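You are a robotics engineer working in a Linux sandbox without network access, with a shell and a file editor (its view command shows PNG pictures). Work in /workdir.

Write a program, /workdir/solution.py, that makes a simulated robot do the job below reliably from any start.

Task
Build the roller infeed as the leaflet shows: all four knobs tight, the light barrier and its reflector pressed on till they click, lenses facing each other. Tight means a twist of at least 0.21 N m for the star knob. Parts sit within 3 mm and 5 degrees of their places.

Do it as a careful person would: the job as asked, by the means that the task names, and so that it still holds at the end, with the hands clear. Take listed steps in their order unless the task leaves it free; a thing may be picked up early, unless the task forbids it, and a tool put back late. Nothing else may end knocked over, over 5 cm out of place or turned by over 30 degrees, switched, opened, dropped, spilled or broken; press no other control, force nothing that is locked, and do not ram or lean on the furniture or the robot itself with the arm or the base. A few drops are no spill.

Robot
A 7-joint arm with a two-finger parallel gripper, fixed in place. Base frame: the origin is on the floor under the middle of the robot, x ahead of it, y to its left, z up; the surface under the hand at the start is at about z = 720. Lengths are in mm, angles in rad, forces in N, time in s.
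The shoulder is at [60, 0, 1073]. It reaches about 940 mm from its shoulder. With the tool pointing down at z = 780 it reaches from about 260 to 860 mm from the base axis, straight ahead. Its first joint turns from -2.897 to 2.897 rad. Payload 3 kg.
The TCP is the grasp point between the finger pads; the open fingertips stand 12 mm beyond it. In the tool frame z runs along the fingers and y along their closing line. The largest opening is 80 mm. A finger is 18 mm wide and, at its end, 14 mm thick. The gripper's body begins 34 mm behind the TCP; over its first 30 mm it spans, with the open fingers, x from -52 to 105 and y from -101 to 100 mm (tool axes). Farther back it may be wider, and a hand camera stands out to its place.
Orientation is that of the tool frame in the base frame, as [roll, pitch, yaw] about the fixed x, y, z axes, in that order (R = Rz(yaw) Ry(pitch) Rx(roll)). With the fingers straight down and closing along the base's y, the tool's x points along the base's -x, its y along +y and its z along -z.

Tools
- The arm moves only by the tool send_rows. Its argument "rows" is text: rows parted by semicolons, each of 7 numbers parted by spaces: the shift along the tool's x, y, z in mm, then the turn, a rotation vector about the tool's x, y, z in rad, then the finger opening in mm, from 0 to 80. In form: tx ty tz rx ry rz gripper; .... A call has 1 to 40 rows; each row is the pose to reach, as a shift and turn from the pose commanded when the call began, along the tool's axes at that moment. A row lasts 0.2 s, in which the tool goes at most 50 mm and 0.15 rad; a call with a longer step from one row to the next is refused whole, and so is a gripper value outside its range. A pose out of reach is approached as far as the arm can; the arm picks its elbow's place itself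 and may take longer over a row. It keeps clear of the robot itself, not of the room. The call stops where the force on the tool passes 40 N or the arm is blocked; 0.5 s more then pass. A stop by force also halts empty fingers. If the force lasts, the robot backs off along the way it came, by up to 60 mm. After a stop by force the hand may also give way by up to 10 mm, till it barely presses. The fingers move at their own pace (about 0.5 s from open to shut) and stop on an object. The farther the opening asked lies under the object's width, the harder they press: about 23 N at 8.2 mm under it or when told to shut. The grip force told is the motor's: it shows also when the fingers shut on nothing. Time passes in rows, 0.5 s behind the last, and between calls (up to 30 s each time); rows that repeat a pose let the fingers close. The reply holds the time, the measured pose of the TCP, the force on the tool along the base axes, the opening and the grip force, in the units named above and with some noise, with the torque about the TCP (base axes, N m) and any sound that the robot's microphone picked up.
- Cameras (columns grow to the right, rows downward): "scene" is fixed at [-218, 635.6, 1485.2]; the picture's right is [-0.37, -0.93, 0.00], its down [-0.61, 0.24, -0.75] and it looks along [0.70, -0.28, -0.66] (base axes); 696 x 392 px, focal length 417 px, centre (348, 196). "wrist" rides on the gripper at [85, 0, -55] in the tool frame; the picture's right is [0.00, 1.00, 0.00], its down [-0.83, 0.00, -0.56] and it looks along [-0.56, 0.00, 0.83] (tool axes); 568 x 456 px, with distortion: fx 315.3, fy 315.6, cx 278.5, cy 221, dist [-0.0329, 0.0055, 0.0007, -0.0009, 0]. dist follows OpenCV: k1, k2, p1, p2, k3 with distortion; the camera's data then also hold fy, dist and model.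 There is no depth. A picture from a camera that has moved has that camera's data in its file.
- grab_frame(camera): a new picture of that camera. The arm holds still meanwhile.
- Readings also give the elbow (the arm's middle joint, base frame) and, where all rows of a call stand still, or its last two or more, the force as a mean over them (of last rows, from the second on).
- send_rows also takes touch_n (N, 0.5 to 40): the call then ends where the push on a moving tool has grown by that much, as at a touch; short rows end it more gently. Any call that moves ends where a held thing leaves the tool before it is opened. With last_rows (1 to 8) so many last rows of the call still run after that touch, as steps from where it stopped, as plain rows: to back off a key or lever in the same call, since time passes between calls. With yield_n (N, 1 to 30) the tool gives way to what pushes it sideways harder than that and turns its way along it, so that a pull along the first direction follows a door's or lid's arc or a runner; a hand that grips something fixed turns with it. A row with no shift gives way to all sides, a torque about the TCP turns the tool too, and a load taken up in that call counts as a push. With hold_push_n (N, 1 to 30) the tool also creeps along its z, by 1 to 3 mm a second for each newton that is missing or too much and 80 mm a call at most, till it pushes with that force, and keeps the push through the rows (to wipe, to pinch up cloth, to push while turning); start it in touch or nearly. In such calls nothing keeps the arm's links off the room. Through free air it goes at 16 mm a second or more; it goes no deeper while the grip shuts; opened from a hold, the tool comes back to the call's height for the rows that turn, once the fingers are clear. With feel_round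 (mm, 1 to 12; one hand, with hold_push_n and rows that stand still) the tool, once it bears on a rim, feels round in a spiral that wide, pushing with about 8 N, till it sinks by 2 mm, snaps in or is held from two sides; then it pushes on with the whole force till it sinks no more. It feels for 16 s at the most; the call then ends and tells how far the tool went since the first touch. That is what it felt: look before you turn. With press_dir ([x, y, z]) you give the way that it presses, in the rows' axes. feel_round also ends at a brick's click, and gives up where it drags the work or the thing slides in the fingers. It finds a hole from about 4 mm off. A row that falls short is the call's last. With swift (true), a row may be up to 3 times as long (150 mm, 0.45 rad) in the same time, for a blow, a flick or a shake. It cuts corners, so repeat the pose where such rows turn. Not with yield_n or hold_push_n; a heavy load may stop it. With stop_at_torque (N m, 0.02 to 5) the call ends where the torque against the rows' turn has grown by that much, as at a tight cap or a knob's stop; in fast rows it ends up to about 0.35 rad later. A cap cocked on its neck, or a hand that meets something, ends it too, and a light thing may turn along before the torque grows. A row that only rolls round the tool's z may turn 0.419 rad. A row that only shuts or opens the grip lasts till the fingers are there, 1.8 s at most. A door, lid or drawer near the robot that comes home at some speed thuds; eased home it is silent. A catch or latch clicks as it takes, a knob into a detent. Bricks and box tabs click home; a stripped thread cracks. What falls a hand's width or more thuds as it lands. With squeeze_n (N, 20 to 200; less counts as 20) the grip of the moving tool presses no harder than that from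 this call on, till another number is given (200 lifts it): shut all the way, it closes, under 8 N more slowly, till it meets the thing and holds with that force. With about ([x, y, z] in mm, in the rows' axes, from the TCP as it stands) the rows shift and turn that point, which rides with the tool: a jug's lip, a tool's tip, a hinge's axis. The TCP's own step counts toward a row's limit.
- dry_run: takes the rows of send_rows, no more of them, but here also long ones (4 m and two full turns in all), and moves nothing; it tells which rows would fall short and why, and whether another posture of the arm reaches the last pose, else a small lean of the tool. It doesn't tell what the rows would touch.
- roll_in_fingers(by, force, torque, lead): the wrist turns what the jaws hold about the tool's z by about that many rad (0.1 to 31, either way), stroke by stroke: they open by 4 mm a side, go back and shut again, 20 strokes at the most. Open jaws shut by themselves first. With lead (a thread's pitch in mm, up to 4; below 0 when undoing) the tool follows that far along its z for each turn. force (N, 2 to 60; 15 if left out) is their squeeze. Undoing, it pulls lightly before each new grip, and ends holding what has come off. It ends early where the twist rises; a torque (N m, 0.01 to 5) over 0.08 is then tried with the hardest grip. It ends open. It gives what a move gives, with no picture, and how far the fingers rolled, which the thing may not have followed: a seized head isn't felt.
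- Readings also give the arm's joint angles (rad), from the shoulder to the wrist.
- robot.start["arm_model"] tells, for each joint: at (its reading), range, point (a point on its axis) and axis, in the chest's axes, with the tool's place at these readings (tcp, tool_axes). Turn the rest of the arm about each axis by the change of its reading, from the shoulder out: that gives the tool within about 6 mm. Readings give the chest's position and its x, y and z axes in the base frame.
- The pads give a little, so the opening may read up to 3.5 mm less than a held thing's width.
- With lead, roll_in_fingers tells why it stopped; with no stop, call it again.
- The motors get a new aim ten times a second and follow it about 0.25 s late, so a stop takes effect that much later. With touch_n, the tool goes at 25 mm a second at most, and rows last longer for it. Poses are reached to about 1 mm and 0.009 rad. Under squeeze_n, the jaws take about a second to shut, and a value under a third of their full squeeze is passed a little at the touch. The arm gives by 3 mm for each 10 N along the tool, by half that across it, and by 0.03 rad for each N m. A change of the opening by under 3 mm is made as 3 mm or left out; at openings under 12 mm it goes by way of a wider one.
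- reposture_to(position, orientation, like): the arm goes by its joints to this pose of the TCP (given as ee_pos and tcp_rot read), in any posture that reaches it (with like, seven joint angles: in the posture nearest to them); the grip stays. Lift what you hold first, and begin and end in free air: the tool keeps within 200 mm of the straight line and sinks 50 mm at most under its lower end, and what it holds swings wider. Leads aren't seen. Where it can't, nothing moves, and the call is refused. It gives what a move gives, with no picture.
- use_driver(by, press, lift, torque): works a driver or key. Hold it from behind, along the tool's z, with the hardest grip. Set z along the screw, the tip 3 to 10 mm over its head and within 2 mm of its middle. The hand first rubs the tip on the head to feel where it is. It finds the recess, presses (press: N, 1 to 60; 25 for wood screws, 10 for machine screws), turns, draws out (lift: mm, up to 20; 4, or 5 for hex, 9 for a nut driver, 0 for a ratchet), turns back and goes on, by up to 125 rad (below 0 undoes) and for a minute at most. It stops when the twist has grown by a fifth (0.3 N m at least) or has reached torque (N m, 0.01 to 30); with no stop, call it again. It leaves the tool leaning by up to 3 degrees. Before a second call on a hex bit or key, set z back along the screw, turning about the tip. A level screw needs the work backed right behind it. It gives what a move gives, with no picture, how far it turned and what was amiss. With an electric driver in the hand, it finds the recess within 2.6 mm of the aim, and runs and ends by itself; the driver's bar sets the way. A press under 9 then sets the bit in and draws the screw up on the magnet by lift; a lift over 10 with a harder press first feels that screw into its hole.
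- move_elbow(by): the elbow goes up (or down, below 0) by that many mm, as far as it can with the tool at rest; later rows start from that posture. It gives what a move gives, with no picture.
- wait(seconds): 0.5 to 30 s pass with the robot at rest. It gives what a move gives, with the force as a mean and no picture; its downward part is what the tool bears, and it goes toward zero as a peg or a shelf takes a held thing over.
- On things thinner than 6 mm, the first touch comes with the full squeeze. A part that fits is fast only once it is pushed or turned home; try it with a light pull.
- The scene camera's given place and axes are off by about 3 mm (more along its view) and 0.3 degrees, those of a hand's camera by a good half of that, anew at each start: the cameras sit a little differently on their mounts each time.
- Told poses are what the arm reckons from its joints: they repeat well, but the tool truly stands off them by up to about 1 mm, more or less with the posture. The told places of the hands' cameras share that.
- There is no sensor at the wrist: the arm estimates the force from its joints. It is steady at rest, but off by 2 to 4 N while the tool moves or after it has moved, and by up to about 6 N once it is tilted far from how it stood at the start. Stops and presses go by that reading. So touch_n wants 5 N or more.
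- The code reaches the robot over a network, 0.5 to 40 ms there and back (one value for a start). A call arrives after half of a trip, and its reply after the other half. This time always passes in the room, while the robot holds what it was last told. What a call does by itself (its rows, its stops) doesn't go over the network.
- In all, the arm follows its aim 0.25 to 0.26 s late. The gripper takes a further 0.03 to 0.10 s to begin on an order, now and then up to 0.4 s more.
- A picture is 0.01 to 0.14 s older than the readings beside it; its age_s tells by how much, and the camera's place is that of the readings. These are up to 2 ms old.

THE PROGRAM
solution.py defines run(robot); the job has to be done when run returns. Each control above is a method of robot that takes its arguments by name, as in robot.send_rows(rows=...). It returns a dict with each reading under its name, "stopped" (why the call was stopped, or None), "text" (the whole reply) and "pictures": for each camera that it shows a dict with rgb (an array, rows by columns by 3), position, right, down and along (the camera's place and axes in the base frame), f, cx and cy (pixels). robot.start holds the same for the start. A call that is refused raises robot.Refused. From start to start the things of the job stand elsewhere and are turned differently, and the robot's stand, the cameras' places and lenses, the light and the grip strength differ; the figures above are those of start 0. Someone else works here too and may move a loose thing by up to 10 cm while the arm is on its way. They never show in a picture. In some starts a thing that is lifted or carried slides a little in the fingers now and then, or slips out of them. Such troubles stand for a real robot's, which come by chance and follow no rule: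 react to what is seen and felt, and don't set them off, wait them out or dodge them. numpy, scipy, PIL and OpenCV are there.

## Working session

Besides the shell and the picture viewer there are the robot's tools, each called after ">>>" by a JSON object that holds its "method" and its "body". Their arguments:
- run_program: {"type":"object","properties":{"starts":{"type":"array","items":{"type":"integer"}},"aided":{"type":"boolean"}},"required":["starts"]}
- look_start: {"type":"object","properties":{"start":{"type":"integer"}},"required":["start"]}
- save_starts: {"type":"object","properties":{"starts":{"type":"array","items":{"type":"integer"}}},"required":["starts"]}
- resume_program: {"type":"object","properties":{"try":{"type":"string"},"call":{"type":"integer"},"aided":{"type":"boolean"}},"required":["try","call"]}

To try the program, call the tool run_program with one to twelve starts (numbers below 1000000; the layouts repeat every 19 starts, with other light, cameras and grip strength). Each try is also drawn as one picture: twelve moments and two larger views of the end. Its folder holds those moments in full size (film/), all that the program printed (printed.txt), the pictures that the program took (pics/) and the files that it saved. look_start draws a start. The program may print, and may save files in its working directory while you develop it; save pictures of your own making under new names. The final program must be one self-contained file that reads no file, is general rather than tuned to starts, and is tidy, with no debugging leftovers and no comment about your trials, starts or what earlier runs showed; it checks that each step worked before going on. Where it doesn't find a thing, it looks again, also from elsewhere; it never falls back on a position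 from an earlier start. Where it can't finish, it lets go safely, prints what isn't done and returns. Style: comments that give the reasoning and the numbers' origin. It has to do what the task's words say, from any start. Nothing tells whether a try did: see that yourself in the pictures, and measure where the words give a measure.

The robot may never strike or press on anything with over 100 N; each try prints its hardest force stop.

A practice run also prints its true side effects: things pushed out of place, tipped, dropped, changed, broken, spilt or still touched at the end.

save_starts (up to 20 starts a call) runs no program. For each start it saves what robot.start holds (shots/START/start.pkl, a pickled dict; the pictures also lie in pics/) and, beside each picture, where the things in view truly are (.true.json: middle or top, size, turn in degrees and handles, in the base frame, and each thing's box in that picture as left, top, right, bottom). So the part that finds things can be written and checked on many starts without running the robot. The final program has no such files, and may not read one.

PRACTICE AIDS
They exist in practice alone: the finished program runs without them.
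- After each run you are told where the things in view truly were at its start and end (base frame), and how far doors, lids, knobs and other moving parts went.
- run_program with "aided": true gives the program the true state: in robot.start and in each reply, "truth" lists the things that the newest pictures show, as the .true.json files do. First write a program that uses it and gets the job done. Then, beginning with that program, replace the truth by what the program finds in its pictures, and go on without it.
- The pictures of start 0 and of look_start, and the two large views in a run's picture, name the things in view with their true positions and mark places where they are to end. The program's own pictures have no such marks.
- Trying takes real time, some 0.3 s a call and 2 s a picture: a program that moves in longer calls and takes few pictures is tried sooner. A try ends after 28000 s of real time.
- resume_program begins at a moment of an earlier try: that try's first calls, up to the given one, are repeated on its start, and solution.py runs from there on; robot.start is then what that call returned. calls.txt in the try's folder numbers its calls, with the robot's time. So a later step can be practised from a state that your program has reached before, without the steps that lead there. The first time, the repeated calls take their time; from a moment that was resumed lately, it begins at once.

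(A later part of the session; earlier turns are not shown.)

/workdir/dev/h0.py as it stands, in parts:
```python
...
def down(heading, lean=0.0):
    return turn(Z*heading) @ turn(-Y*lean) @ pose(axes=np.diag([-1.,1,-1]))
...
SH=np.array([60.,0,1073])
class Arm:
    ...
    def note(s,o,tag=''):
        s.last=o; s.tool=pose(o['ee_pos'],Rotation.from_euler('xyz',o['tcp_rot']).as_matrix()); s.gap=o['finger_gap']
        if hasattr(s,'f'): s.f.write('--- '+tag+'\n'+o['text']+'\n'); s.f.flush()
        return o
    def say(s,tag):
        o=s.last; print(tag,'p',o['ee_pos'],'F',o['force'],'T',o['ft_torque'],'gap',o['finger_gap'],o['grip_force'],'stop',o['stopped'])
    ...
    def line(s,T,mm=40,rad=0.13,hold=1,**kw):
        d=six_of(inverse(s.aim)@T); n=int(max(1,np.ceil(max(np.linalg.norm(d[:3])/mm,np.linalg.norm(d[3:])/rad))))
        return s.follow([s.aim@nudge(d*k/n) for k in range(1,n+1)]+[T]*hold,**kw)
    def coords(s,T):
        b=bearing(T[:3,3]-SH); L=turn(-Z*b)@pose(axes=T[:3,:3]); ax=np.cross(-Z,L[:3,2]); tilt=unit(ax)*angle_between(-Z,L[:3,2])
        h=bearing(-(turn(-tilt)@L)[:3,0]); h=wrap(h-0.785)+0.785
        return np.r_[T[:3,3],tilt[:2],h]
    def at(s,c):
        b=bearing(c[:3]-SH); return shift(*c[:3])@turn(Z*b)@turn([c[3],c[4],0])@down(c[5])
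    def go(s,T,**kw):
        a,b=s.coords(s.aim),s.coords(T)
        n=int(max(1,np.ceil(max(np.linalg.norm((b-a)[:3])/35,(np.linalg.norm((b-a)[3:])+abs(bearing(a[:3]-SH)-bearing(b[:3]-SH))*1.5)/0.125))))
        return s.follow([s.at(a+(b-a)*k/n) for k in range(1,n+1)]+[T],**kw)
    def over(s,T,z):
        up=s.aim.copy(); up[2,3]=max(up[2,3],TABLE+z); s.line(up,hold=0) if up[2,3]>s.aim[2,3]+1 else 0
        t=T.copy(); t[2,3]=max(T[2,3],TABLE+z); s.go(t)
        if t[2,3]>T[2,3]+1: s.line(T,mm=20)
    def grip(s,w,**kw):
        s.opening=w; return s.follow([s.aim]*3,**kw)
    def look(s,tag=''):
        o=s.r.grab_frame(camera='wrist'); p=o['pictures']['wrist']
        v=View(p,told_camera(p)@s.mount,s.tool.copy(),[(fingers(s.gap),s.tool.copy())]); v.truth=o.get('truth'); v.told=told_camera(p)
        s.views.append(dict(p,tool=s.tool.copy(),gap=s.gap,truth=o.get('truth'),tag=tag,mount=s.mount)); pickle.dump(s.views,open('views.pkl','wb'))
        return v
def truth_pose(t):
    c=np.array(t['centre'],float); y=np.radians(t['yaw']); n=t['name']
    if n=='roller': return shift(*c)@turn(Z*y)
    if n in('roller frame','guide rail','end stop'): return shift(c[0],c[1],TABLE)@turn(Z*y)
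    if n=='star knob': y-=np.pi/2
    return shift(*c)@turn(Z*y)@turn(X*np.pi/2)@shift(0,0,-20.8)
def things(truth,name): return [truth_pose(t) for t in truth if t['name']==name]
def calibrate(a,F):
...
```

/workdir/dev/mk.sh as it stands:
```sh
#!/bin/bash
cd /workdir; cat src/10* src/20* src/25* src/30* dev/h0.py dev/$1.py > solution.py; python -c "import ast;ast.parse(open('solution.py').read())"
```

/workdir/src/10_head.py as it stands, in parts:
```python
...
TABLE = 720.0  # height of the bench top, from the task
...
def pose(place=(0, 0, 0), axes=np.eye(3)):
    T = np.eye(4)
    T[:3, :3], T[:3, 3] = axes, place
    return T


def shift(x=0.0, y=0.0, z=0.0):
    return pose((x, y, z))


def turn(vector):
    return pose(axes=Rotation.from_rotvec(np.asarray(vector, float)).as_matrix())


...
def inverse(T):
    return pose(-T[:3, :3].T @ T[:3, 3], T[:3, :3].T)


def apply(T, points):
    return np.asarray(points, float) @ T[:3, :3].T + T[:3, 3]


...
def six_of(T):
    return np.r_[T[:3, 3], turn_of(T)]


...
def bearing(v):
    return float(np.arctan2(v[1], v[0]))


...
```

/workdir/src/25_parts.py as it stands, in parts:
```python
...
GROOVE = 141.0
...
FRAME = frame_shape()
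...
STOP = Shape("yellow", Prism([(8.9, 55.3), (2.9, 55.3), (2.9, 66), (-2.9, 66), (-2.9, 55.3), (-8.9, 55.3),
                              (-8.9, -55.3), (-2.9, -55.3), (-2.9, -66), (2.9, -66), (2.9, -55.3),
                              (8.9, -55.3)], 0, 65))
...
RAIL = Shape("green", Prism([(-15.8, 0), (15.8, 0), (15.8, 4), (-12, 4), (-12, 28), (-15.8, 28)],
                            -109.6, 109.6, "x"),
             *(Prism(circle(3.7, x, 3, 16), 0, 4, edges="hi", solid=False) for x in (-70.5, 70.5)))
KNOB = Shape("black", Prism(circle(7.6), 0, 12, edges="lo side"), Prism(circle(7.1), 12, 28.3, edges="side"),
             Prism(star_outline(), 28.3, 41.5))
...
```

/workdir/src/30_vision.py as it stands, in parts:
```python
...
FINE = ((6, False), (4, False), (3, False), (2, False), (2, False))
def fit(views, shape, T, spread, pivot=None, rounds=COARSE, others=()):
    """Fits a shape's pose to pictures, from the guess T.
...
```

```bash
cd /workdir && cat >> dev/h0.py <<'E'
def best_heading(a,T,Gs):
    return min(Gs,key=lambda G:abs(a.coords(T@G)[5]-0.5))
def pick(a,shape,T,G,w,spread=(2,2,.3,.003,.003,.04),z=110,rounds=FINE,up=45):
    for attempt in range(3):
        a.opening=w; a.over(shift(0,0,up)@T@G,z); v=a.look('pre')
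        T,q,n=fit([v],shape,T,spread,rounds=rounds); print('fit %.2f %d'%(q,n))
        a.line(shift(0,0,20)@T@G,mm=15); a.line(T@G,mm=8); a.say('down'); a.grip(0); a.say('grip'); H=inverse(a.tool)@T
        H=shift(0,-apply(H,apply(G,[0,0,0]))[1],0)@H
        o=a.line(shift(0,0,25)@a.aim,mm=8); a.say('lift')
        if a.gap>1.5: break
    H=inhand(a,shape,H,a.look('held')); return H
def inhand(a,shape,H,v):
    H2,q,n=fit([v],shape,a.tool@H,[1,.3,1,.01,.04,.01],pivot=a.tool,rounds=FINE); H2=inverse(a.tool)@H2; print('in hand',six_of(H2@inverse(H)),'%.2f'%q,n); return H2
def align(a,shape,H,F,goal,up,others=(),z=100):
    a.over(shift(0,0,up+4)@F@goal@inverse(H),z); v=a.look('above'); H=inhand(a,shape,H,v)
    F2,q,n=fit([v],FRAME,F,[1,1,.5,.002,.002,.005],rounds=FINE[1:],others=[(shape,a.tool@H)]+[(s,F@t) for s,t in others]); print('frame',six_of(inverse(F)@F2),'%.2f'%q,n)
    a.line(shift(0,0,up)@F2@goal@inverse(H)); print('err',six_of(inverse(F2@goal)@a.tool@H))
    return H,F2
def report(v,*names): print([(t['name'],t['centre'],t['yaw'],t['tilt']) for t in v.truth if t['name'] in names])
E
cat > dev/m2.py <<'E'
def run(robot):
    a=Arm(robot); tr=robot.start['truth']
    F=calibrate(a,things(tr,'roller frame')[0])
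    T=things(tr,'end stop')[0]
    G=shift(0,0,55)@down(-np.pi/2,0.4)
    H=pick(a,STOP,T,G,40,z=130,up=40)
    goal=shift(GROOVE,0,10)@turn(Z*np.pi)
    if abs(a.coords(F@goal@inverse(H))[5])>1.6: goal=shift(GROOVE,0,10)
    H,F2=align(a,STOP,H,F,goal,39,z=140)
    a.line(shift(0,0,-5)@F2@goal@inverse(H),mm=4,touch_n=8); a.say('touch'); print('err',six_of(inverse(F2@goal)@a.tool@H)); a.look('in')
    a.grip(34); a.say('open'); a.line(shift(0,0,50)@a.aim,mm=15); v=a.look('after'); report(v,'end stop','roller frame')
    for T,side in zip(things(tr,'guide rail')[::-1],(1,-1)):
        G=best_heading(a,T,[shift(0,-13.9,20)@down(h) for h in (0,np.pi)])
        H=pick(a,RAIL,T,G,16,z=110)
        goal=shift(-39,74*side,45)@turn(Z*(0 if side>0 else np.pi))
        H,F2=align(a,RAIL,H,F,goal,14,z=110)
        a.line(shift(0,0,-5)@F2@goal@inverse(H),mm=3,touch_n=8); a.say('touch'); print('err',six_of(inverse(F2@goal)@a.tool@H)); a.look('in')
        a.grip(16); a.say('open'); a.line(shift(0,0,50)@a.aim,mm=15); v=a.look('after'); report(v,'guide rail','roller frame')
    print('F',F.tolist(),a.mount.tolist())
E
dev/mk.sh m2
```

```text
(no output)
```

>>> {"method": "run_program", "body": {"starts": [0], "aided": true}}

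```text
start 0: the program ran to its end; ended at 92 s after 62 calls; force stops 0; side effects: none; picture: runs/010_start0/film.png
truly, at the start (base frame, mm): roller frame middle [574.0, 394.0, 748.0], turned -45.0 degrees; roller middle [194.0, 463.0, 741.0], turned 44.0 degrees; roller middle [230.0, 498.0, 741.0], turned 44.0 degrees; roller middle [266.0, 533.0, 741.0], turned 44.0 degrees; roller middle [273.0, 319.0, 735.0], turned -135.0 degrees; roller middle [325.0, 616.0, 741.0], turned 44.0 degrees; roller middle [466.0, 727.0, 735.0], turned -12.0 degrees; guide rail middle [410.0, 357.0, 734.0], turned -49.0 degrees; guide rail middle [376.0, 304.0, 734.0], turned 138.0 degrees; end stop middle [878.0, 148.0, 753.0], turned 66.0 degrees; star knob middle [722.0, 63.0, 735.0], turned -27.0 degrees; star knob middle [784.0, 254.0, 735.0], turned 107.0 degrees; star knob middle [574.0, 104.0, 735.0], turned -34.0 degrees; star knob middle [735.0, 212.0, 735.0], turned 115.0 degrees; light barrier middle [638.0, 135.0, 730.0], turned -55.0 degrees; reflector middle [668.0, 11.0, 728.0], turned -136.0 degrees
truly, at the end (base frame, mm): roller frame middle [574.0, 394.0, 748.0], turned -45.0 degrees; roller middle [194.0, 463.0, 741.0], turned 44.0 degrees; roller middle [230.0, 498.0, 741.0], turned 44.0 degrees; roller middle [266.0, 533.0, 741.0], turned 44.0 degrees; roller middle [273.0, 319.0, 735.0], turned -135.0 degrees; roller middle [325.0, 616.0, 741.0], turned 44.0 degrees; roller middle [466.0, 727.0, 735.0], turned -12.0 degrees; guide rail middle [455.0, 335.0, 767.0], turned 178.0 degrees; guide rail middle [599.0, 474.0, 780.0], turned -45.0 degrees; end stop middle [674.0, 295.0, 765.0], turned 136.0 degrees; star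 knob middle [722.0, 63.0, 735.0], turned -27.0 degrees; star knob middle [574.0, 104.0, 735.0], turned -34.0 degrees; light barrier middle [638.0, 135.0, 730.0], turned -55.0 degrees; reflector middle [668.0, 11.0, 728.0], turned -136.0 degrees; leaflet middle [718.0, 577.0, 853.0], turned -45.0 degrees; roller board middle [284.0, 550.0, 726.0], turned -46.0 degrees
 739.8] F [-2.3, 1.0, 0.0] T [0.02, -0.21, 0.11] gap 15.8 0.0 stop None
grip p [385.1, 314.8, 739.7] F [-1.9, 0.8, 0.6] T [0.06, -0.18, 0.12] gap 4.0 22.8 stop None
lift p [385.0, 314.5, 764.8] F [-1.5, 0.7, -1.9] T [-0.01, -0.16, 0.02] gap 4.0 23.0 stop None
in hand [-0.21   0.084 -0.307  0.005  0.003  0.008] 0.93 252
in hand [ 0.94  -0.263 -0.099  0.006 -0.003  0.002] 0.95 256
frame [ 0.032 -0.163 -0.368 -0.001 -0.001 -0.001] 0.96 160
err [-0.241 -0.007 14.108  0.001 -0.001 -0.005]
touch p [588.8, 463.7, 785.7] F [-1.4, 1.2, 1.6] T [-0.06, 0.01, 0.13] gap 4.0 22.8 stop stopped in row 7: the force on the tool changed by as much as was asked; the commanded pose now lies on the row's line, as far along as the tool got
err [-0.019  0.465  1.91   0.001  0.001 -0.005]
open p [588.8, 463.7, 785.7] F [-1.3, 1.4, 1.6] T [-0.14, -0.09, 0.12] gap 15.8 0.1 stop None
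[('roller frame', [574.0, 394.0, 748.0], -45.0, 0), ('guide rail', [410.0, 357.0, 734.0], -49.0, 0), ('guide rail', [599.0, 474.0, 780.0], -45.0, 0)]
fit 0.88 281
down p [398.9, 345.6, 740.2] F [-0.3, 0.8, 0.0] T [-0.1, 0.06, 0.05] gap 15.8 0.0 stop None
grip p [398.8, 345.5, 740.2] F [0.1, 1.3, -0.3] T [-0.22, 0.0, 0.08] gap 4.0 23.1 stop None
lift p [398.7, 345.9, 764.6] F [-0.4, -0.7, -1.1] T [0.14, -0.02, 0.02] gap 4.0 23.2 stop None
in hand [ 0.132  0.473 -1.184 -0.01   0.001  0.001] 0.98 262
in hand [ 0.007 -0.107  0.045  0.001  0.006  0.008] 0.03 11
frame [-0.165  0.841  0.189  0.     0.002 -0.007] 0.53 63
err [ 0.017 -0.177 14.469  0.001  0.002  0.001]
touch p [501.8, 380.3, 780.0] F [-0.9, 0.5, 1.4] T [-0.04, -0.12, 0.09] gap 0.0 18.2 stop None
err [-0.154  0.472 -5.032  0.001  0.002  0.001]
open p [501.8, 380.3, 780.1] F [-1.0, 0.5, 1.6] T [-0.02, -0.13, 0.09] gap 16.0 0.1 stop None
[('roller frame', [574.0, 394.0, 748.0], -45.0, 0), ('guide rail', [455.0, 335.0, 767.0], 178.0, 22), ('guide rail', [599.0, 474.0, 780.0], -45.0, 0)]
F [[0.7056670372367996, 0.7085411274776087, 0.0018716918005406446, 572.6945983234699], [-0.7085435301296363, 0.7056633360247776, 0.0023069681000667825, 393.64462858575376], [0.0003137974986964609, -0.0029541264598436988, 0.9999955873242585, 720.4340381357036], [0.0, 0.0, 0.0, 1.0]] [[0.9999784601378083, -0.004342299445864431, -0.00492175740362494, -0.43818300415300965], [0.0043440691517463575, 0.9999905036088375, 0.00034893459069418493, 1.5631331285735177], [0.004920195486211613, -0.00037030752920065384, 0.9999878272002671, 0.10276671306135376], [0.0, 0.0, 0.0, 1.0]]
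```

```bash
cd /workdir && cut -c1-230 runs/010_start0/printed.txt | head -18; cat > dev/lg.sh <<'E'
grep -v -E "^chest|^joints allow|^elbow" /workdir/runs/$1/log.txt | tr '\n' ' ' | sed 's/--- /\n/g; s/joint angles/q/g; s/finger_gap/gap/g; s/grip_force/gf/g; s/ft_torque/T/g; s/ee_pos/p/g; s/tcp_rot/r/g; s/clock/t/g' | cut -c1-${3:-330} | sed -n "$2p"
E
chmod +x dev/lg.sh; dev/lg.sh 010_start0 '33,42'
```

```text
cal [-0.6718, -1.1743, 0.434, -0.003, -0.0003, -0.002, -0.4382, 1.5631, 0.1028, -0.0004, -0.0049, 0.0043]
fit 0.84 239
down p [877.1, 148.6, 774.1] F [-2.4, 1.0, -0.2] T [-0.07, -0.27, 0.04] gap 40.0 0.1 stop None
grip p [877.2, 148.5, 774.2] F [-2.5, 0.8, 0.2] T [-0.05, -0.29, 0.05] gap 17.8 22.8 stop None
lift p [877.1, 148.3, 799.0] F [-1.2, -0.6, -1.7] T [0.13, -0.14, 0.1] gap 17.8 23.2 stop None
in hand [-0.482  0.265 -0.515  0.004  0.002  0.002] 0.75 264
in hand [0.487 0.344 0.049 0.004 0.005 0.002] 0.76 267
frame [-0.393  0.82   0.201  0.001  0.001  0.   ] 0.99 153
err [ 0.265  0.168 38.895 -0.002  0.     0.005]
touch p [673.0, 294.4, 786.1] F [-0.3, 1.3, 0.9] T [-0.08, -0.16, -0.02] gap 17.8 23.5 stop stopped in row 13: the force on the tool changed by as much as was asked; the commanded pose now lies on the row's line, as far along as t
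err [ 0.065 -0.694  0.796 -0.002  0.002  0.004]
open p [673.0, 294.4, 786.1] F [-0.8, 1.4, 1.3] T [-0.13, -0.12, -0.01] gap 33.8 0.1 stop None
[('roller frame', [574.0, 394.0, 748.0], -45.0, 0), ('end stop', [674.0, 295.0, 765.0], 136.0, 0)]
fit 0.97 307
down p [385.1, 314.8, 739.8] F [-2.3, 1.0, 0.0] T [0.02, -0.21, 0.11] gap 15.8 0.0 stop None
grip p [385.1, 314.8, 739.7] F [-1.9, 0.8, 0.6] T [0.06, -0.18, 0.12] gap 4.0 22.8 stop None
lift p [385.0, 314.5, 764.8] F [-1.5, 0.7, -1.9] T [-0.01, -0.16, 0.02] gap 4.0 23.0 stop None
in hand [-0.21   0.084 -0.307  0.005  0.003  0.008] 0.93 252
{} t: 73.8 p: [399.9, 346.6, 784.9] r: [3.141, -0.004, -0.847] force: [-1.7, -0.3, -0.6] T: [0.08, -0.18, 0.14] gap: 15.8 gf: 0.1 q: [0.199, 0.478, 0.508, 2.388, -0.628, 0.398, -1.047] 
{} t: 75.0 p: [398.4, 346.3, 759.5] r: [3.141, -0.004, -0.847] force: [-1.0, -0.3, 0.7] T: [0.03, -0.11, 0.02] gap: 15.8 gf: 0.0 q: [0.257, 0.543, 0.436, 2.363, -0.698, 0.354, -0.991] 
{} t: 76.3 p: [398.9, 345.6, 740.2] r: [3.141, -0.005, -0.848] force: [-0.3, 0.8, 0.0] T: [-0.1, 0.06, 0.05] gap: 15.8 gf: 0.0 q: [0.297, 0.595, 0.386, 2.339, -0.742, 0.323, -0.958] 
{} t: 77.6 p: [398.8, 345.5, 740.2] r: [3.141, -0.005, -0.847] force: [0.1, 1.3, -0.3] mean force: [-0.27, 0.66, 0.2] T: [-0.22, 0.0, 0.08] gap: 4.0 gf: 23.1 q: [0.297, 0.595, 0.386, 2.339, -0.742, 0.325, -0.958] 
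{} t: 79.1 p: [398.7, 345.9, 764.6] r: [3.141, -0.005, -0.848] force: [-0.4, -0.7, -1.1] T: [0.14, -0.02, 0.02] gap: 4.0 gf: 23.2 q: [0.243, 0.529, 0.452, 2.37, -0.684, 0.363, -1.004] 
{} t: 80.1 p: [398.6, 345.9, 829.5] r: [3.141, -0.005, -0.848] force: [-1.0, 0.0, -1.8] T: [-0.07, -0.07, 0.09] gap: 4.0 gf: 22.9 q: [0.096, 0.356, 0.639, 2.428, -0.487, 0.471, -1.148] 
{} t: 84.4 p: [477.5, 371.6, 829.1] r: [-3.131, -0.007, 3.086] force: [-1.2, 0.3, 0.3] T: [-0.08, -0.07, 0.05] gap: 0.0 gf: 18.2 q: [0.546, 0.438, 0.175, 2.175, -0.147, 0.552, 0.887] stopped in row 20: the held thing left the tool; the commanded pose is now the measured one 
{} t: 86.3 p: [501.3, 379.5, 802.5] r: [-3.126, -0.002, 2.363] force: [-1.4, 0.3, 0.7] T: [0.02, -0.09, -0.06] gap: 0.0 gf: 18.2 q: [0.682, 0.541, 0.028, 2.075, -0.026, 0.541, 1.506] 
{} t: 87.4 p: [502.2, 380.9, 799.5] r: [-3.129, 0.005, 2.363] force: [-0.9, 0.2, 0.0] T: [-0.02, -0.05, -0.04] gap: 0.0 gf: 18.1 q: [0.689, 0.55, 0.021, 2.072, -0.035, 0.532, 1.515] 
{'touch_n': 8} t: 89.5 p: [501.8, 380.3, 780.0] r: [-3.129, 0.005, 2.363] force: [-0.9, 0.5, 1.4] T: [-0.04, -0.12, 0.09] gap: 0.0 gf: 18.2 q: [0.691, 0.593, 0.017, 2.061, -0.035, 0.497, 1.517] 
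```

View /workdir/runs/010_start0/film.png

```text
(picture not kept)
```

```bash
cd /workdir && sed -n 38,48p runs/010_start0/calls.txt; cat >> dev/h0.py <<'E'
F0=np.array([[0.7056670372367996, 0.7085411274776087, 0.0018716918005406446, 572.6945983234699], [-0.7085435301296363, 0.7056633360247776, 0.0023069681000667825, 393.64462858575376], [0.0003137974986964609, -0.0029541264598436988, 0.9999955873242585, 720.4340381357036], [0.0, 0.0, 0.0, 1.0]])
M0=np.array([[0.9999784601378083, -0.004342299445864431, -0.00492175740362494, -0.43818300415300965], [0.0043440691517463575, 0.9999905036088375, 0.00034893459069418493, 1.5631331285735177], [0.004920195486211613, -0.00037030752920065384, 0.9999878272002671, 0.10276671306135376], [0.0, 0.0, 0.0, 1.0]])
def T0(name,c,yaw): return truth_pose(dict(name=name,centre=c,yaw=yaw))
def slant(point,al):
    z=-(np.cos(al)*Y+np.sin(al)*Z); x=np.cos(al)*Z-np.sin(al)*Y
    return pose(point,np.c_[x,np.cross(z,x),z])
def stand(a,shape,H,spot):
    b=bearing(spot-SH[:2]); Hi=inverse(H)
    S=shift(*spot,TABLE)@turn(Z*(b-bearing(Hi[:3,2])))
    t=a.aim.copy(); t[2,3]=TABLE+90; a.line(t); a.go(shift(0,0,45)@S@Hi); a.line(shift(0,0,12)@S@Hi,mm=12); v=a.look('stand'); H=inhand(a,shape,H,v); Hi=inverse(H)
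    S=shift(*spot,TABLE)@turn(Z*(b-bearing(Hi[:3,2])))
    a.line(shift(0,0,5)@S@Hi); a.line(shift(0,0,-3)@S@Hi,mm=1.5,touch_n=5); a.say('touch'); print('err',six_of(inverse(S)@a.tool@H))
    a.grip(a.gap+14); a.say('open'); a.line(a.aim@shift(0,0,-25),mm=8); v=a.look('stood'); a.line(shift(0,0,50)@a.aim)
    return S
E
cat > dev/m3.py <<'E'
def run(robot):
    a=Arm(robot); a.mount=M0; F=F0
    T=T0('star knob',[574,104,734.5],-34)
    H=pick(a,KNOB,T,slant([0,4,35],0.55),46,spread=(2,2,.3,.03,.03,.06),z=120,up=30)
    S=stand(a,KNOB,H,np.array([500,150.]))
    G=best_heading(a,S,[shift(0,0,38)@down(k*np.pi/5+np.pi/10) for k in range(10)])
    H=pick(a,KNOB,S,G,46,spread=(2,2,.3,.003,.003,.1),z=110,up=30); report(a.look(),'star knob')
    goal=shift(31.5,77,50); goal=goal@turn(Z*(0-bearing(-inverse(H)[:3,0])))
    others=[(RAIL,shift(-39,74,46))]
    H,F2=align(a,KNOB,H,F,goal,12,others,z=130)
    a.line(shift(0,0,-1)@F2@goal@inverse(H),mm=2,touch_n=6); a.say('touch'); print('err',six_of(inverse(F2@goal)@a.tool@H)); report(a.look('on'),'star knob')
    print(H.tolist(),(F2@goal).tolist())
E
dev/mk.sh m3
```

```text
38 60.8 s grab_frame
39 61.8 s send_rows
40 63.8 s send_rows
41 63.8 s grab_frame
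42 65.2 s send_rows
43 66.7 s send_rows
44 66.7 s grab_frame
45 72.4 s send_rows
46 73.8 s send_rows
47 73.8 s grab_frame
48 75.0 s send_rows
```

>>> {"method": "resume_program", "body": {"try": "010_start0", "call": 43, "aided": true}}

```text
start 0: the program ran to its end; ended at 130 s after 51 calls; force stops 0; side effects: none; picture: runs/011_start0/film.png
truly, at the start (base frame, mm): roller frame middle [574.0, 394.0, 748.0], turned -45.0 degrees; roller middle [194.0, 463.0, 741.0], turned 44.0 degrees; roller middle [230.0, 498.0, 741.0], turned 44.0 degrees; roller middle [266.0, 533.0, 741.0], turned 44.0 degrees; roller middle [273.0, 319.0, 735.0], turned -135.0 degrees; roller middle [325.0, 616.0, 741.0], turned 44.0 degrees; roller middle [466.0, 727.0, 735.0], turned -12.0 degrees; guide rail middle [410.0, 357.0, 734.0], turned -49.0 degrees; guide rail middle [376.0, 304.0, 734.0], turned 138.0 degrees; end stop middle [878.0, 148.0, 753.0], turned 66.0 degrees; star knob middle [722.0, 63.0, 735.0], turned -27.0 degrees; star knob middle [784.0, 254.0, 735.0], turned 107.0 degrees; star knob middle [574.0, 104.0, 735.0], turned -34.0 degrees; star knob middle [735.0, 212.0, 735.0], turned 115.0 degrees; light barrier middle [638.0, 135.0, 730.0], turned -55.0 degrees; reflector middle [668.0, 11.0, 728.0], turned -136.0 degrees
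truly, at the end (base frame, mm): roller frame middle [574.0, 394.0, 748.0], turned -45.0 degrees; roller middle [194.0, 463.0, 741.0], turned 44.0 degrees; roller middle [230.0, 498.0, 741.0], turned 44.0 degrees; roller middle [266.0, 533.0, 741.0], turned 44.0 degrees; roller middle [273.0, 319.0, 735.0], turned -135.0 degrees; roller middle [325.0, 616.0, 741.0], turned 44.0 degrees; roller middle [466.0, 727.0, 735.0], turned -12.0 degrees; guide rail middle [410.0, 357.0, 734.0], turned -49.0 degrees; guide rail middle [599.0, 474.0, 780.0], turned -45.0 degrees; end stop middle [674.0, 295.0, 765.0], turned 136.0 degrees; star knob middle [722.0, 63.0, 735.0], turned -27.0 degrees; star knob middle [784.0, 254.0, 735.0], turned 107.0 degrees; star knob middle [595.0, 139.0, 733.0], turned -19.0 degrees; light barrier middle [638.0, 135.0, 730.0], turned -55.0 degrees; reflector middle [668.0, 11.0, 728.0], turned -136.0 degrees; leaflet middle [718.0, 577.0, 853.0], turned -45.0 degrees
2] 0.62 58
in hand [ 0.005  0.09   0.173 -0.001 -0.003  0.001] 0.00 0
touch p [510.2, 144.7, 788.1] F [-3.0, 0.5, -0.1] T [0.11, -0.19, 0.1] gap 0.0 18.5 stop None
err [  6.957 -15.076  38.141   0.075  -0.56   -0.555]
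open p [510.2, 144.7, 788.1] F [-3.0, 0.4, 0.0] T [0.13, -0.19, 0.12] gap 14.0 0.1 stop None
fit 0.01 2
down p [500.7, 150.0, 758.4] F [0.2, 0.0, -0.1] T [0.04, 0.0, 0.22] gap 46.1 0.1 stop None
grip p [500.6, 150.0, 758.4] F [0.3, 0.0, 0.0] T [0.05, 0.01, 0.23] gap 0.0 17.6 stop None
lift p [500.1, 150.4, 783.1] F [-0.6, 0.5, -0.9] T [0.05, -0.11, 0.17] gap 0.0 18.3 stop None
fit 0.01 1
down p [500.9, 151.4, 757.7] F [0.0, 1.0, 0.1] T [-0.15, 0.02, 0.12] gap 45.4 0.2 stop None
grip p [500.9, 151.5, 757.8] F [-0.1, 1.1, 0.2] T [-0.15, 0.01, 0.12] gap 0.0 15.9 stop None
lift p [500.8, 151.6, 783.3] F [-0.4, 0.4, 0.3] T [-0.06, -0.14, 0.03] gap 0.0 16.5 stop None
fit 0.01 2
down p [501.1, 152.6, 758.0] F [-1.9, 0.3, -0.4] T [-0.1, -0.24, 0.12] gap 45.9 0.0 stop None
grip p [501.1, 152.6, 758.0] F [-1.9, 0.3, -0.4] T [-0.11, -0.23, 0.12] gap 0.0 16.7 stop None
lift p [501.0, 151.9, 783.2] F [-1.3, 1.2, -0.4] T [-0.14, -0.2, 0.07] gap 0.0 16.2 stop None
in hand [ 0.98  -0.647 -0.263  0.001  0.012 -0.007] 0.08 7
[('star knob', [722.0, 63.0, 735.0], -27.0, 90), ('star knob', [784.0, 254.0, 735.0], 107.0, 90), ('star knob', [595.0, 139.0, 733.0], -19.0, 77), ('star knob', [735.0, 212.0, 735.0], 115.0, 90)]
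in hand [ 1.103 -0.92  -0.328  0.012  0.028 -0.004] 0.23 22
frame [-0.725  1.389  0.365 -0.    -0.001 -0.004] 0.88 127
err [ 1.015 -0.735 13.239  0.001  0.002 -0.004]
touch p [654.2, 425.9, 807.3] F [-1.8, -0.6, 0.0] T [0.01, -0.27, 0.1] gap 0.0 16.8 stop None
err [ 0.947 -0.681 -0.661  0.001  0.002 -0.004]
[('star knob', [722.0, 63.0, 735.0], -27.0, 90), ('star knob', [784.0, 254.0, 735.0], 107.0, 90), ('star knob', [595.0, 139.0, 733.0], -19.0, 77), ('star knob', [735.0, 212.0, 735.0], 115.0, 90)]
[[-0.5755151027924081, 0.8169287382400132, -0.03754734471866261, 3.8547102985147603], [0.8171532207176347, 0.5762728646649218, 0.013046046208717762, -2.066575078166011], [0.03229520596989372, -0.023173737041405736, -0.9992096864937297, 37.26753340590051], [0.0, 0.0, 0.0, 1.0]] [[0.9870831918237805, -0.16019852660205242, 0.0017901099153910373, 650.1811980450921], [0.1601926397887455, 0.9870810459196582, 0.003054004529590513, 426.97835515650667], [-0.0022562305934717307, -0.002727794106053989, 0.9999937342617822, 770.560282983424], [0.0, 0.0, 0.0, 1.0]]
```

```bash
cd /workdir && cut -c1-230 runs/011_start0/printed.txt | head -8; dev/lg.sh 011_start0 '1,14' 400
```

```text
fit 0.83 91
down p [560.9, 113.1, 739.2] F [-1.4, -0.4, 0.2] T [0.09, -0.19, 0.23] gap 45.9 0.0 stop None
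grip p [560.9, 113.1, 739.1] F [-1.4, -0.5, 0.2] T [0.08, -0.19, 0.23] gap 31.1 22.9 stop None
lift p [561.4, 113.3, 764.2] F [-1.6, -0.2, -1.7] T [-0.07, -0.3, 0.12] gap 31.1 22.6 stop None
in hand [ 0.93   0.039 -0.174 -0.009 -0.026  0.002] 0.62 58
in hand [ 0.005  0.09   0.173 -0.001 -0.003  0.001] 0.00 0
touch p [510.2, 144.7, 788.1] F [-3.0, 0.5, -0.1] T [0.11, -0.19, 0.1] gap 0.0 18.5 stop None
err [  6.957 -15.076  38.141   0.075  -0.56   -0.555]

{} t: 67.4 p: [588.4, 463.2, 840.0] r: [3.137, 0.002, 2.358] force: [-2.2, 0.9, 0.1] T: [-0.06, -0.3, 0.1] gap: 45.9 gf: 0.1 q: [0.71, 0.752, 0.012, 1.567, -0.012, 0.817, 1.511] 
{} t: 70.9 p: [562.7, 112.4, 841.2] r: [-3.14, 0.554, 2.548] force: [-2.4, 0.1, -0.8] T: [-0.07, -0.25, 0.21] gap: 45.9 gf: 0.0 q: [1.192, 0.496, -0.963, 2.466, -0.855, 0.058, 1.801] 
{} t: 72.4 p: [563.1, 112.0, 769.6] r: [-3.14, 0.554, 2.548] force: [-1.0, -0.5, 0.1] T: [0.03, -0.09, 0.16] gap: 45.9 gf: 0.1 q: [1.162, 0.777, -0.878, 2.431, -0.581, -0.136, 1.71] 
{} t: 73.4 p: [561.2, 112.9, 759.0] r: [3.138, 0.534, 2.545] force: [-2.2, -0.4, -1.0] T: [-0.01, -0.2, 0.19] gap: 45.9 gf: 0.1 q: [1.127, 0.789, -0.843, 2.421, -0.576, -0.15, 1.71] 
{} t: 74.7 p: [560.9, 113.1, 739.2] r: [3.138, 0.534, 2.545] force: [-1.4, -0.4, 0.2] T: [0.09, -0.19, 0.23] gap: 45.9 gf: 0.0 q: [1.114, 0.853, -0.819, 2.396, -0.552, -0.185, 1.723] 
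{} t: 76.0 p: [560.9, 113.1, 739.1] r: [3.138, 0.534, 2.545] force: [-1.4, -0.5, 0.2] mean force: [-1.39, -0.44, 0.29] T: [0.08, -0.19, 0.23] gap: 31.1 gf: 22.9 q: [1.114, 0.853, -0.819, 2.396, -0.552, -0.185, 1.723] 
{} t: 77.6 p: [561.4, 113.3, 764.2] r: [3.138, 0.534, 2.545] force: [-1.6, -0.2, -1.7] T: [-0.07, -0.3, 0.12] gap: 31.1 gf: 22.6 q: [1.133, 0.771, -0.848, 2.428, -0.565, -0.141, 1.691] 
{} t: 78.7 p: [561.0, 113.5, 810.4] r: [3.138, 0.534, 2.545] force: [-1.6, 0.6, 0.0] T: [0.19, -0.09, 0.14] gap: 31.1 gf: 23.1 q: [1.19, 0.616, -0.922, 2.48, -0.59, -0.047, 1.63] 
{} t: 85.4 p: [522.4, 133.6, 804.3] r: [-2.362, -0.133, -1.354] force: [-1.1, -0.6, 0.2] T: [0.2, -0.06, 0.13] gap: 0.0 gf: 17.9 q: [1.99, 1.471, -1.133, 2.525, 2.608, 0.702, -2.847] stopped in row 21: the held thing left the tool; the commanded pose is now the measured one 
{} t: 87.1 p: [511.6, 140.4, 789.8] r: [-2.398, -0.602, -0.888] force: [-2.0, -0.3, -1.2] T: [0.15, -0.23, 0.21] gap: 0.0 gf: 17.8 q: [2.168, 1.723, -1.021, 2.545, 2.855, 0.724, -3.353] out of reach, approached as far as the arm can: row 6 (row 6: joint 2, 5 at its end (1 is at the shoulder); short by 5.0 mm and 0.14 rad) 
{} t: 87.9 p: [510.8, 142.5, 789.4] r: [-2.431, -0.646, -0.836] force: [-2.3, 0.2, 0.9] T: [0.13, -0.07, 0.11] gap: 0.0 gf: 18.5 q: [2.173, 1.724, -1.019, 2.541, 2.854, 0.714, -3.409] out of reach, approached as far as the arm can: row 1 (row 1: joint 2, 5 at its end (1 is at the shoulder); short by 4.0 mm and 0.07 rad) 
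{'touch_n': 5} t: 89.0 p: [510.2, 144.7, 788.1] r: [-2.464, -0.682, -0.775] force: [-3.0, 0.5, -0.1] T: [0.11, -0.19, 0.1] gap: 0.0 gf: 18.5 q: [2.18, 1.728, -1.016, 2.539, 2.855, 0.714, -3.461] out of reach, approached as far as the arm can: row 3 (row 3: joint 2, 5 at its end (1 is at the shoulder); short by 4.0 mm and 0.035 rad) 
{} t: 90.1 p: [510.2, 144.7, 788.1] r: [-2.464, -0.682, -0.775] force: [-3.0, 0.4, 0.0] mean force: [-3.08, 0.52, -0.12] T: [0.13, -0.19, 0.12] gap: 14.0 gf: 0.1 q: [2.18, 1.728, -1.016, 2.539, 2.855, 0.714, -3.461] 
```

View /workdir/runs/011_start0/film.png

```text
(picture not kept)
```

```bash
cd /workdir && python - <<'E'
import pickle
s=pickle.load(open('shots/0/start.pkl','rb'));print(s['arm_model'])
for k in range(19):
    s=pickle.load(open(f'shots/{k}/start.pkl','rb'));print(k,s['ee_pos'],s['tcp_rot'],s['joint angles'],s['chest position'])
E
cat > dev/m4.py <<'E'
def run(robot):
    a=Arm(robot); L=[]
    f=a.follow
    def follow(poses,**kw):
        q0=a.last['joint angles']; T0=a.aim.copy(); o=f(poses,**kw); L.append((q0,T0,poses,o['joint angles'],o['stopped'],o['text'],a.tool.copy())); return o
    a.follow=follow
    def P(b,r,z,h,tx=0,ty=0): return a.at(np.array([60+r*np.cos(b),r*np.sin(b),TABLE+z,tx,ty,h]))
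    seq=[P(.3,500,200,0),P(.8,500,200,0),P(1.2,500,200,0),P(1.2,400,130,0),P(1.2,280,130,0),P(.8,280,130,1.5),P(.3,400,130,3.1),P(.3,500,130,3.1,0,-1.0),P(.3,500,130,0),P(.3,500,200,0),
      P(.3,500,130,-1.5),P(.3,500,130,-1.5,.5,0),P(.3,500,130,-1.5,-1,0),P(.3,500,130,0),P(.3,500,200,0),P(.1,650,130,0,0,.5),P(.1,650,130,1.5,0,.5),P(.3,500,200,0)]
    for T in seq: a.go(T)
    T=P(.3,400,140,1.5)
    o=robot.reposture_to(position=list(T[:3,3]),orientation=list(Rotation.from_matrix(T[:3,:3]).as_euler('xyz')),like=[.3,.3,0,2.5,0,.5,-1.5]); print(o['text']); a.note(o); a.aim=T
    a.line(shift(0,0,-10)@T); print(a.last['text']);a.line(shift(0,0,10)@T); print(a.last['joint angles'])
    o=robot.move_elbow(by=30); print(o['text'])
    print(robot.dry_run(rows='0 0 -50 0 0 0 80')['text'])
    print(robot.dry_run(rows='0 0 -50 0 0 0 80; 0 600 -50 0 0 0 80')['text'])
    pickle.dump(L,open('L.pkl','wb'))
E
dev/mk.sh m4
```

```text
{'at': [0.2981, -0.24225, 0.00471, 2.57244, 0.0007, 0.81228, 0.30142], 'range': [[-2.86234, 2.86234], [-1.72788, 1.72788], [-2.86234, 2.86234], [0.10472, 3.03687], [-2.86234, 2.86234], [-0.57596, 3.12414], [-3.64774, 2.07694]], 'point': [[60.0, 0.0, 0.0], [60.0, 0.0, 0.0], [-12.5, -22.3, 306.8], [64.0, 1.6, 326.6], [384.1, 101.3, 122.0], [384.1, 101.3, 122.0], [468.1, 127.4, 15.0]], 'axis': [[0.0, 0.0, 1.0], [-0.2937, 0.9559, 0.0], [-0.2294, -0.0705, 0.9708], [-0.298, 0.9546, -0.0011], [0.6926, 0.2154, -0.6885], [-0.2975, 0.9547, -0.0006], [-0.0006, -0.0008, -1.0]], 'slides': [False, False, False, False, False, False, False], 'tcp': [468.0, 127.3, -85.0], 'tool_axes': [[-1.0, -0.0007, 0.0006], [-0.0007, 1.0, -0.0008], [-0.0006, -0.0008, -1.0]]}
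0 [468.1, 127.2, 987.9] [-3.141, 0.0, 3.141] [0.298, -0.243, 0.005, 2.573, 0.0, 0.812, 0.302] [0.2, -0.1, 1072.9]
1 [501.2, -134.1, 1051.5] [3.141, 0.0, -3.141] [0.093, -0.253, -0.374, 2.384, -0.108, 0.997, -0.209] [0.2, 0.1, 1072.8]
2 [221.6, 418.4, 1067.7] [-3.142, 0.0, -3.14] [1.197, -0.293, 0.005, 2.398, 0.002, 1.037, 1.201] [-0.0, -0.0, 1073.2]
3 [488.2, 50.1, 979.3] [3.142, 0.002, 3.141] [0.086, -0.215, 0.031, 2.571, 0.009, 0.785, 0.11] [0.1, 0.0, 1073.1]
4 [207.5, 337.4, 1047.3] [3.141, 0.0, -3.142] [1.134, -0.532, 0.023, 2.66, 0.014, 1.014, 1.147] [-0.0, 0.1, 1073.0]
5 [272.5, 428.7, 1030.4] [3.141, 0.0, 3.141] [1.107, -0.157, 0.005, 2.361, 0.0, 0.937, 1.11] [0.0, -0.0, 1073.0]
6 [399.9, 353.7, 1036.9] [-3.142, 0.0, -3.14] [0.805, -0.129, 0.0, 2.313, 0.0, 0.958, 0.805] [0.1, -0.2, 1073.0]
7 [407.3, 287.5, 1000.9] [3.141, 0.0, -3.14] [0.689, -0.195, 0.003, 2.485, 0.0, 0.85, 0.689] [-0.2, 0.1, 1073.1]
8 [45.6, -434.9, 1000.6] [-3.142, 0.0, 3.141] [-1.569, -0.243, -0.035, 2.534, -0.012, 0.85, -1.595] [0.1, -0.1, 1072.9]
9 [440.5, -202.6, 1060.9] [-3.141, 0.002, 3.14] [-0.026, -0.375, -0.438, 2.457, -0.182, 1.033, -0.34] [0.0, 0.0, 1073.0]
10 [392.2, 286.2, 1011.8] [3.14, -0.002, 3.138] [0.7, -0.25, 0.01, 2.51, 0.007, 0.881, 0.71] [0.1, -0.1, 1073.0]
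11 [363.7, 425.3, 1012.4] [-3.141, 0.0, -3.142] [0.946, -0.005, 0.005, 2.236, 0.0, 0.911, 0.951] [-0.0, -0.0, 1073.0]
12 [148.6, 436.6, 1060.4] [3.141, 0.0, 3.142] [1.347, -0.293, 0.023, 2.419, 0.009, 1.018, 1.365] [-0.1, -0.1, 1073.0]
13 [452.7, 174.2, 1029.5] [-3.141, 0.0, 3.141] [0.415, -0.304, 0.002, 2.513, 0.0, 0.932, 0.417] [-0.1, 0.1, 1072.9]
14 [72.8, 371.2, 1033.7] [-3.141, 0.0, 3.141] [1.292, -0.517, 0.239, 2.672, 0.141, 0.977, 1.422] [0.1, -0.0, 1073.1]
15 [329.1, 453.2, 1069.6] [-3.14, 0.0, -3.141] [1.016, -0.058, 0.019, 2.142, 0.002, 1.059, 1.035] [0.0, -0.1, 1073.0]
16 [59.3, 400.4, 1049.2] [-3.14, 0.0, -3.14] [1.173, -0.457, 0.382, 2.564, 0.195, 1.016, 1.414] [0.2, 0.1, 1073.1]
17 [199.7, 522.9, 994.4] [-3.141, 0.0, 3.141] [1.299, 0.072, 0.01, 2.19, -0.002, 0.88, 1.311] [0.2, 0.1, 1073.1]
18 [291.4, 421.3, 974.1] [3.142, 0.0, -3.141] [1.063, -0.063, 0.005, 2.417, -0.002, 0.789, 1.07] [0.1, 0.1, 1073.2]
```

>>> {"method": "run_program", "body": {"starts": [0]}}

```text
start 0: the program ran to its end; ended at 57 s after 24 calls; force stops 0; side effects: none; picture: runs/012_start0/film.png
truly, at the start (base frame, mm): roller frame middle [574.0, 394.0, 748.0], turned -45.0 degrees; roller middle [194.0, 463.0, 741.0], turned 44.0 degrees; roller middle [230.0, 498.0, 741.0], turned 44.0 degrees; roller middle [266.0, 533.0, 741.0], turned 44.0 degrees; roller middle [273.0, 319.0, 735.0], turned -135.0 degrees; roller middle [325.0, 616.0, 741.0], turned 44.0 degrees; roller middle [466.0, 727.0, 735.0], turned -12.0 degrees; guide rail middle [410.0, 357.0, 734.0], turned -49.0 degrees; guide rail middle [376.0, 304.0, 734.0], turned 138.0 degrees; end stop middle [878.0, 148.0, 753.0], turned 66.0 degrees; star knob middle [722.0,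 63.0, 735.0], turned -27.0 degrees; star knob middle [784.0, 254.0, 735.0], turned 107.0 degrees; star knob middle [574.0, 104.0, 735.0], turned -34.0 degrees; star knob middle [735.0, 212.0, 735.0], turned 115.0 degrees; light barrier middle [638.0, 135.0, 730.0], turned -55.0 degrees; reflector middle [668.0, 11.0, 728.0], turned -136.0 degrees
truly, at the end (base frame, mm): roller frame middle [574.0, 394.0, 748.0], turned -45.0 degrees; roller middle [194.0, 463.0, 741.0], turned 44.0 degrees; roller middle [230.0, 498.0, 741.0], turned 44.0 degrees; roller middle [266.0, 533.0, 741.0], turned 44.0 degrees; roller middle [273.0, 319.0, 735.0], turned -135.0 degrees; roller middle [325.0, 616.0, 741.0], turned 44.0 degrees; roller middle [466.0, 727.0, 735.0], turned -12.0 degrees; guide rail middle [410.0, 357.0, 734.0], turned -49.0 degrees; guide rail middle [376.0, 304.0, 734.0], turned 138.0 degrees; end stop middle [878.0, 148.0, 753.0], turned 66.0 degrees; star knob middle [722.0, 63.0, 735.0], turned -27.0 degrees; star knob middle [784.0, 254.0, 735.0], turned 107.0 degrees; star knob middle [574.0, 104.0, 735.0], turned -34.0 degrees; star knob middle [735.0, 212.0, 735.0], turned 115.0 degrees; light barrier middle [638.0, 135.0, 730.0], turned -55.0 degrees; white sample box lid flap middle [811.0, 19.0, 721.0], turned to 0.0 degrees (shut 90.0, open 0.0)
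truly, parts that move: white sample box lid flap turns from 90 (shut) to 0 (open) degrees: 0 at the start, 0 to 0 on the way, 0 at the end
clock: 54.2
ee_pos: [441.9, 118.4, 859.6]
tcp_rot: [-3.138, -0.004, -1.342]
force: [-1.0, 1.4, 0.2]
ft_torque: [-0.15, -0.11, 0.06]
finger_gap: 79.9
grip_force: 0.1
joint angles: [0.534, 0.012, -0.232, 2.731, 0.0, 0.396, -1.496]
elbow: [142.2, 25.9, 1387.7]
chest position: [0.2, -0.1, 1072.9]
chest axes: [[1.0, 0.0, 0.0], [0.0, 1.0, 0.0], [0.0, 0.0, 1.0]]
clock: 55.1
ee_pos: [442.0, 118.2, 849.5]
tcp_rot: [-3.14, -0.004, -1.344]
force: [-1.9, 0.9, 0.3]
ft_torque: [-0.09, -0.25, 0.07]
finger_gap: 79.9
grip_force: 0.0
joint angles: [0.534, 0.045, -0.227, 2.73, 0.021, 0.367, -1.51]
elbow: [150.8, 31.8, 1385.1]
joints allow a turn about the tool's z of: [3.491, -2.094]
chest position: [0.2, -0.1, 1072.9]
chest axes: [[1.0, 0.0, 0.0], [0.0, 1.0, 0.0], [0.0, 0.0, 1.0]]
[0.529, -0.024, -0.23, 2.731, -0.021, 0.433, -1.48]
clock: 56.9
ee_pos: [442.1, 118.3, 870.4]
tcp_rot: [-3.14, -0.003, -1.344]
force: [-0.5, 0.0, 0.0]
ft_torque: [-0.05, -0.02, 0.02]
finger_gap: 79.9
grip_force: 0.0
joint angles: [0.529, -0.024, -0.23, 2.731, -0.019, 0.433, -1.482]
elbow: [132.1, 19.9, 1391.0]
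out of reach, approached as far as the arm can: row 1
chest position: [0.2, -0.1, 1072.9]
chest axes: [[1.0, 0.0, 0.0], [0.0, 1.0, 0.0], [0.0, 0.0, 1.0]]
every row is in reach
would fall short: row 2 (row 2: the arm would meet the robot's body; short by 466.0 mm and 0.0 rad; no clear posture reaches the last pose from here; it does with the tool turned by [0.052, -0.262, 0.0] rad about the base axes)
```

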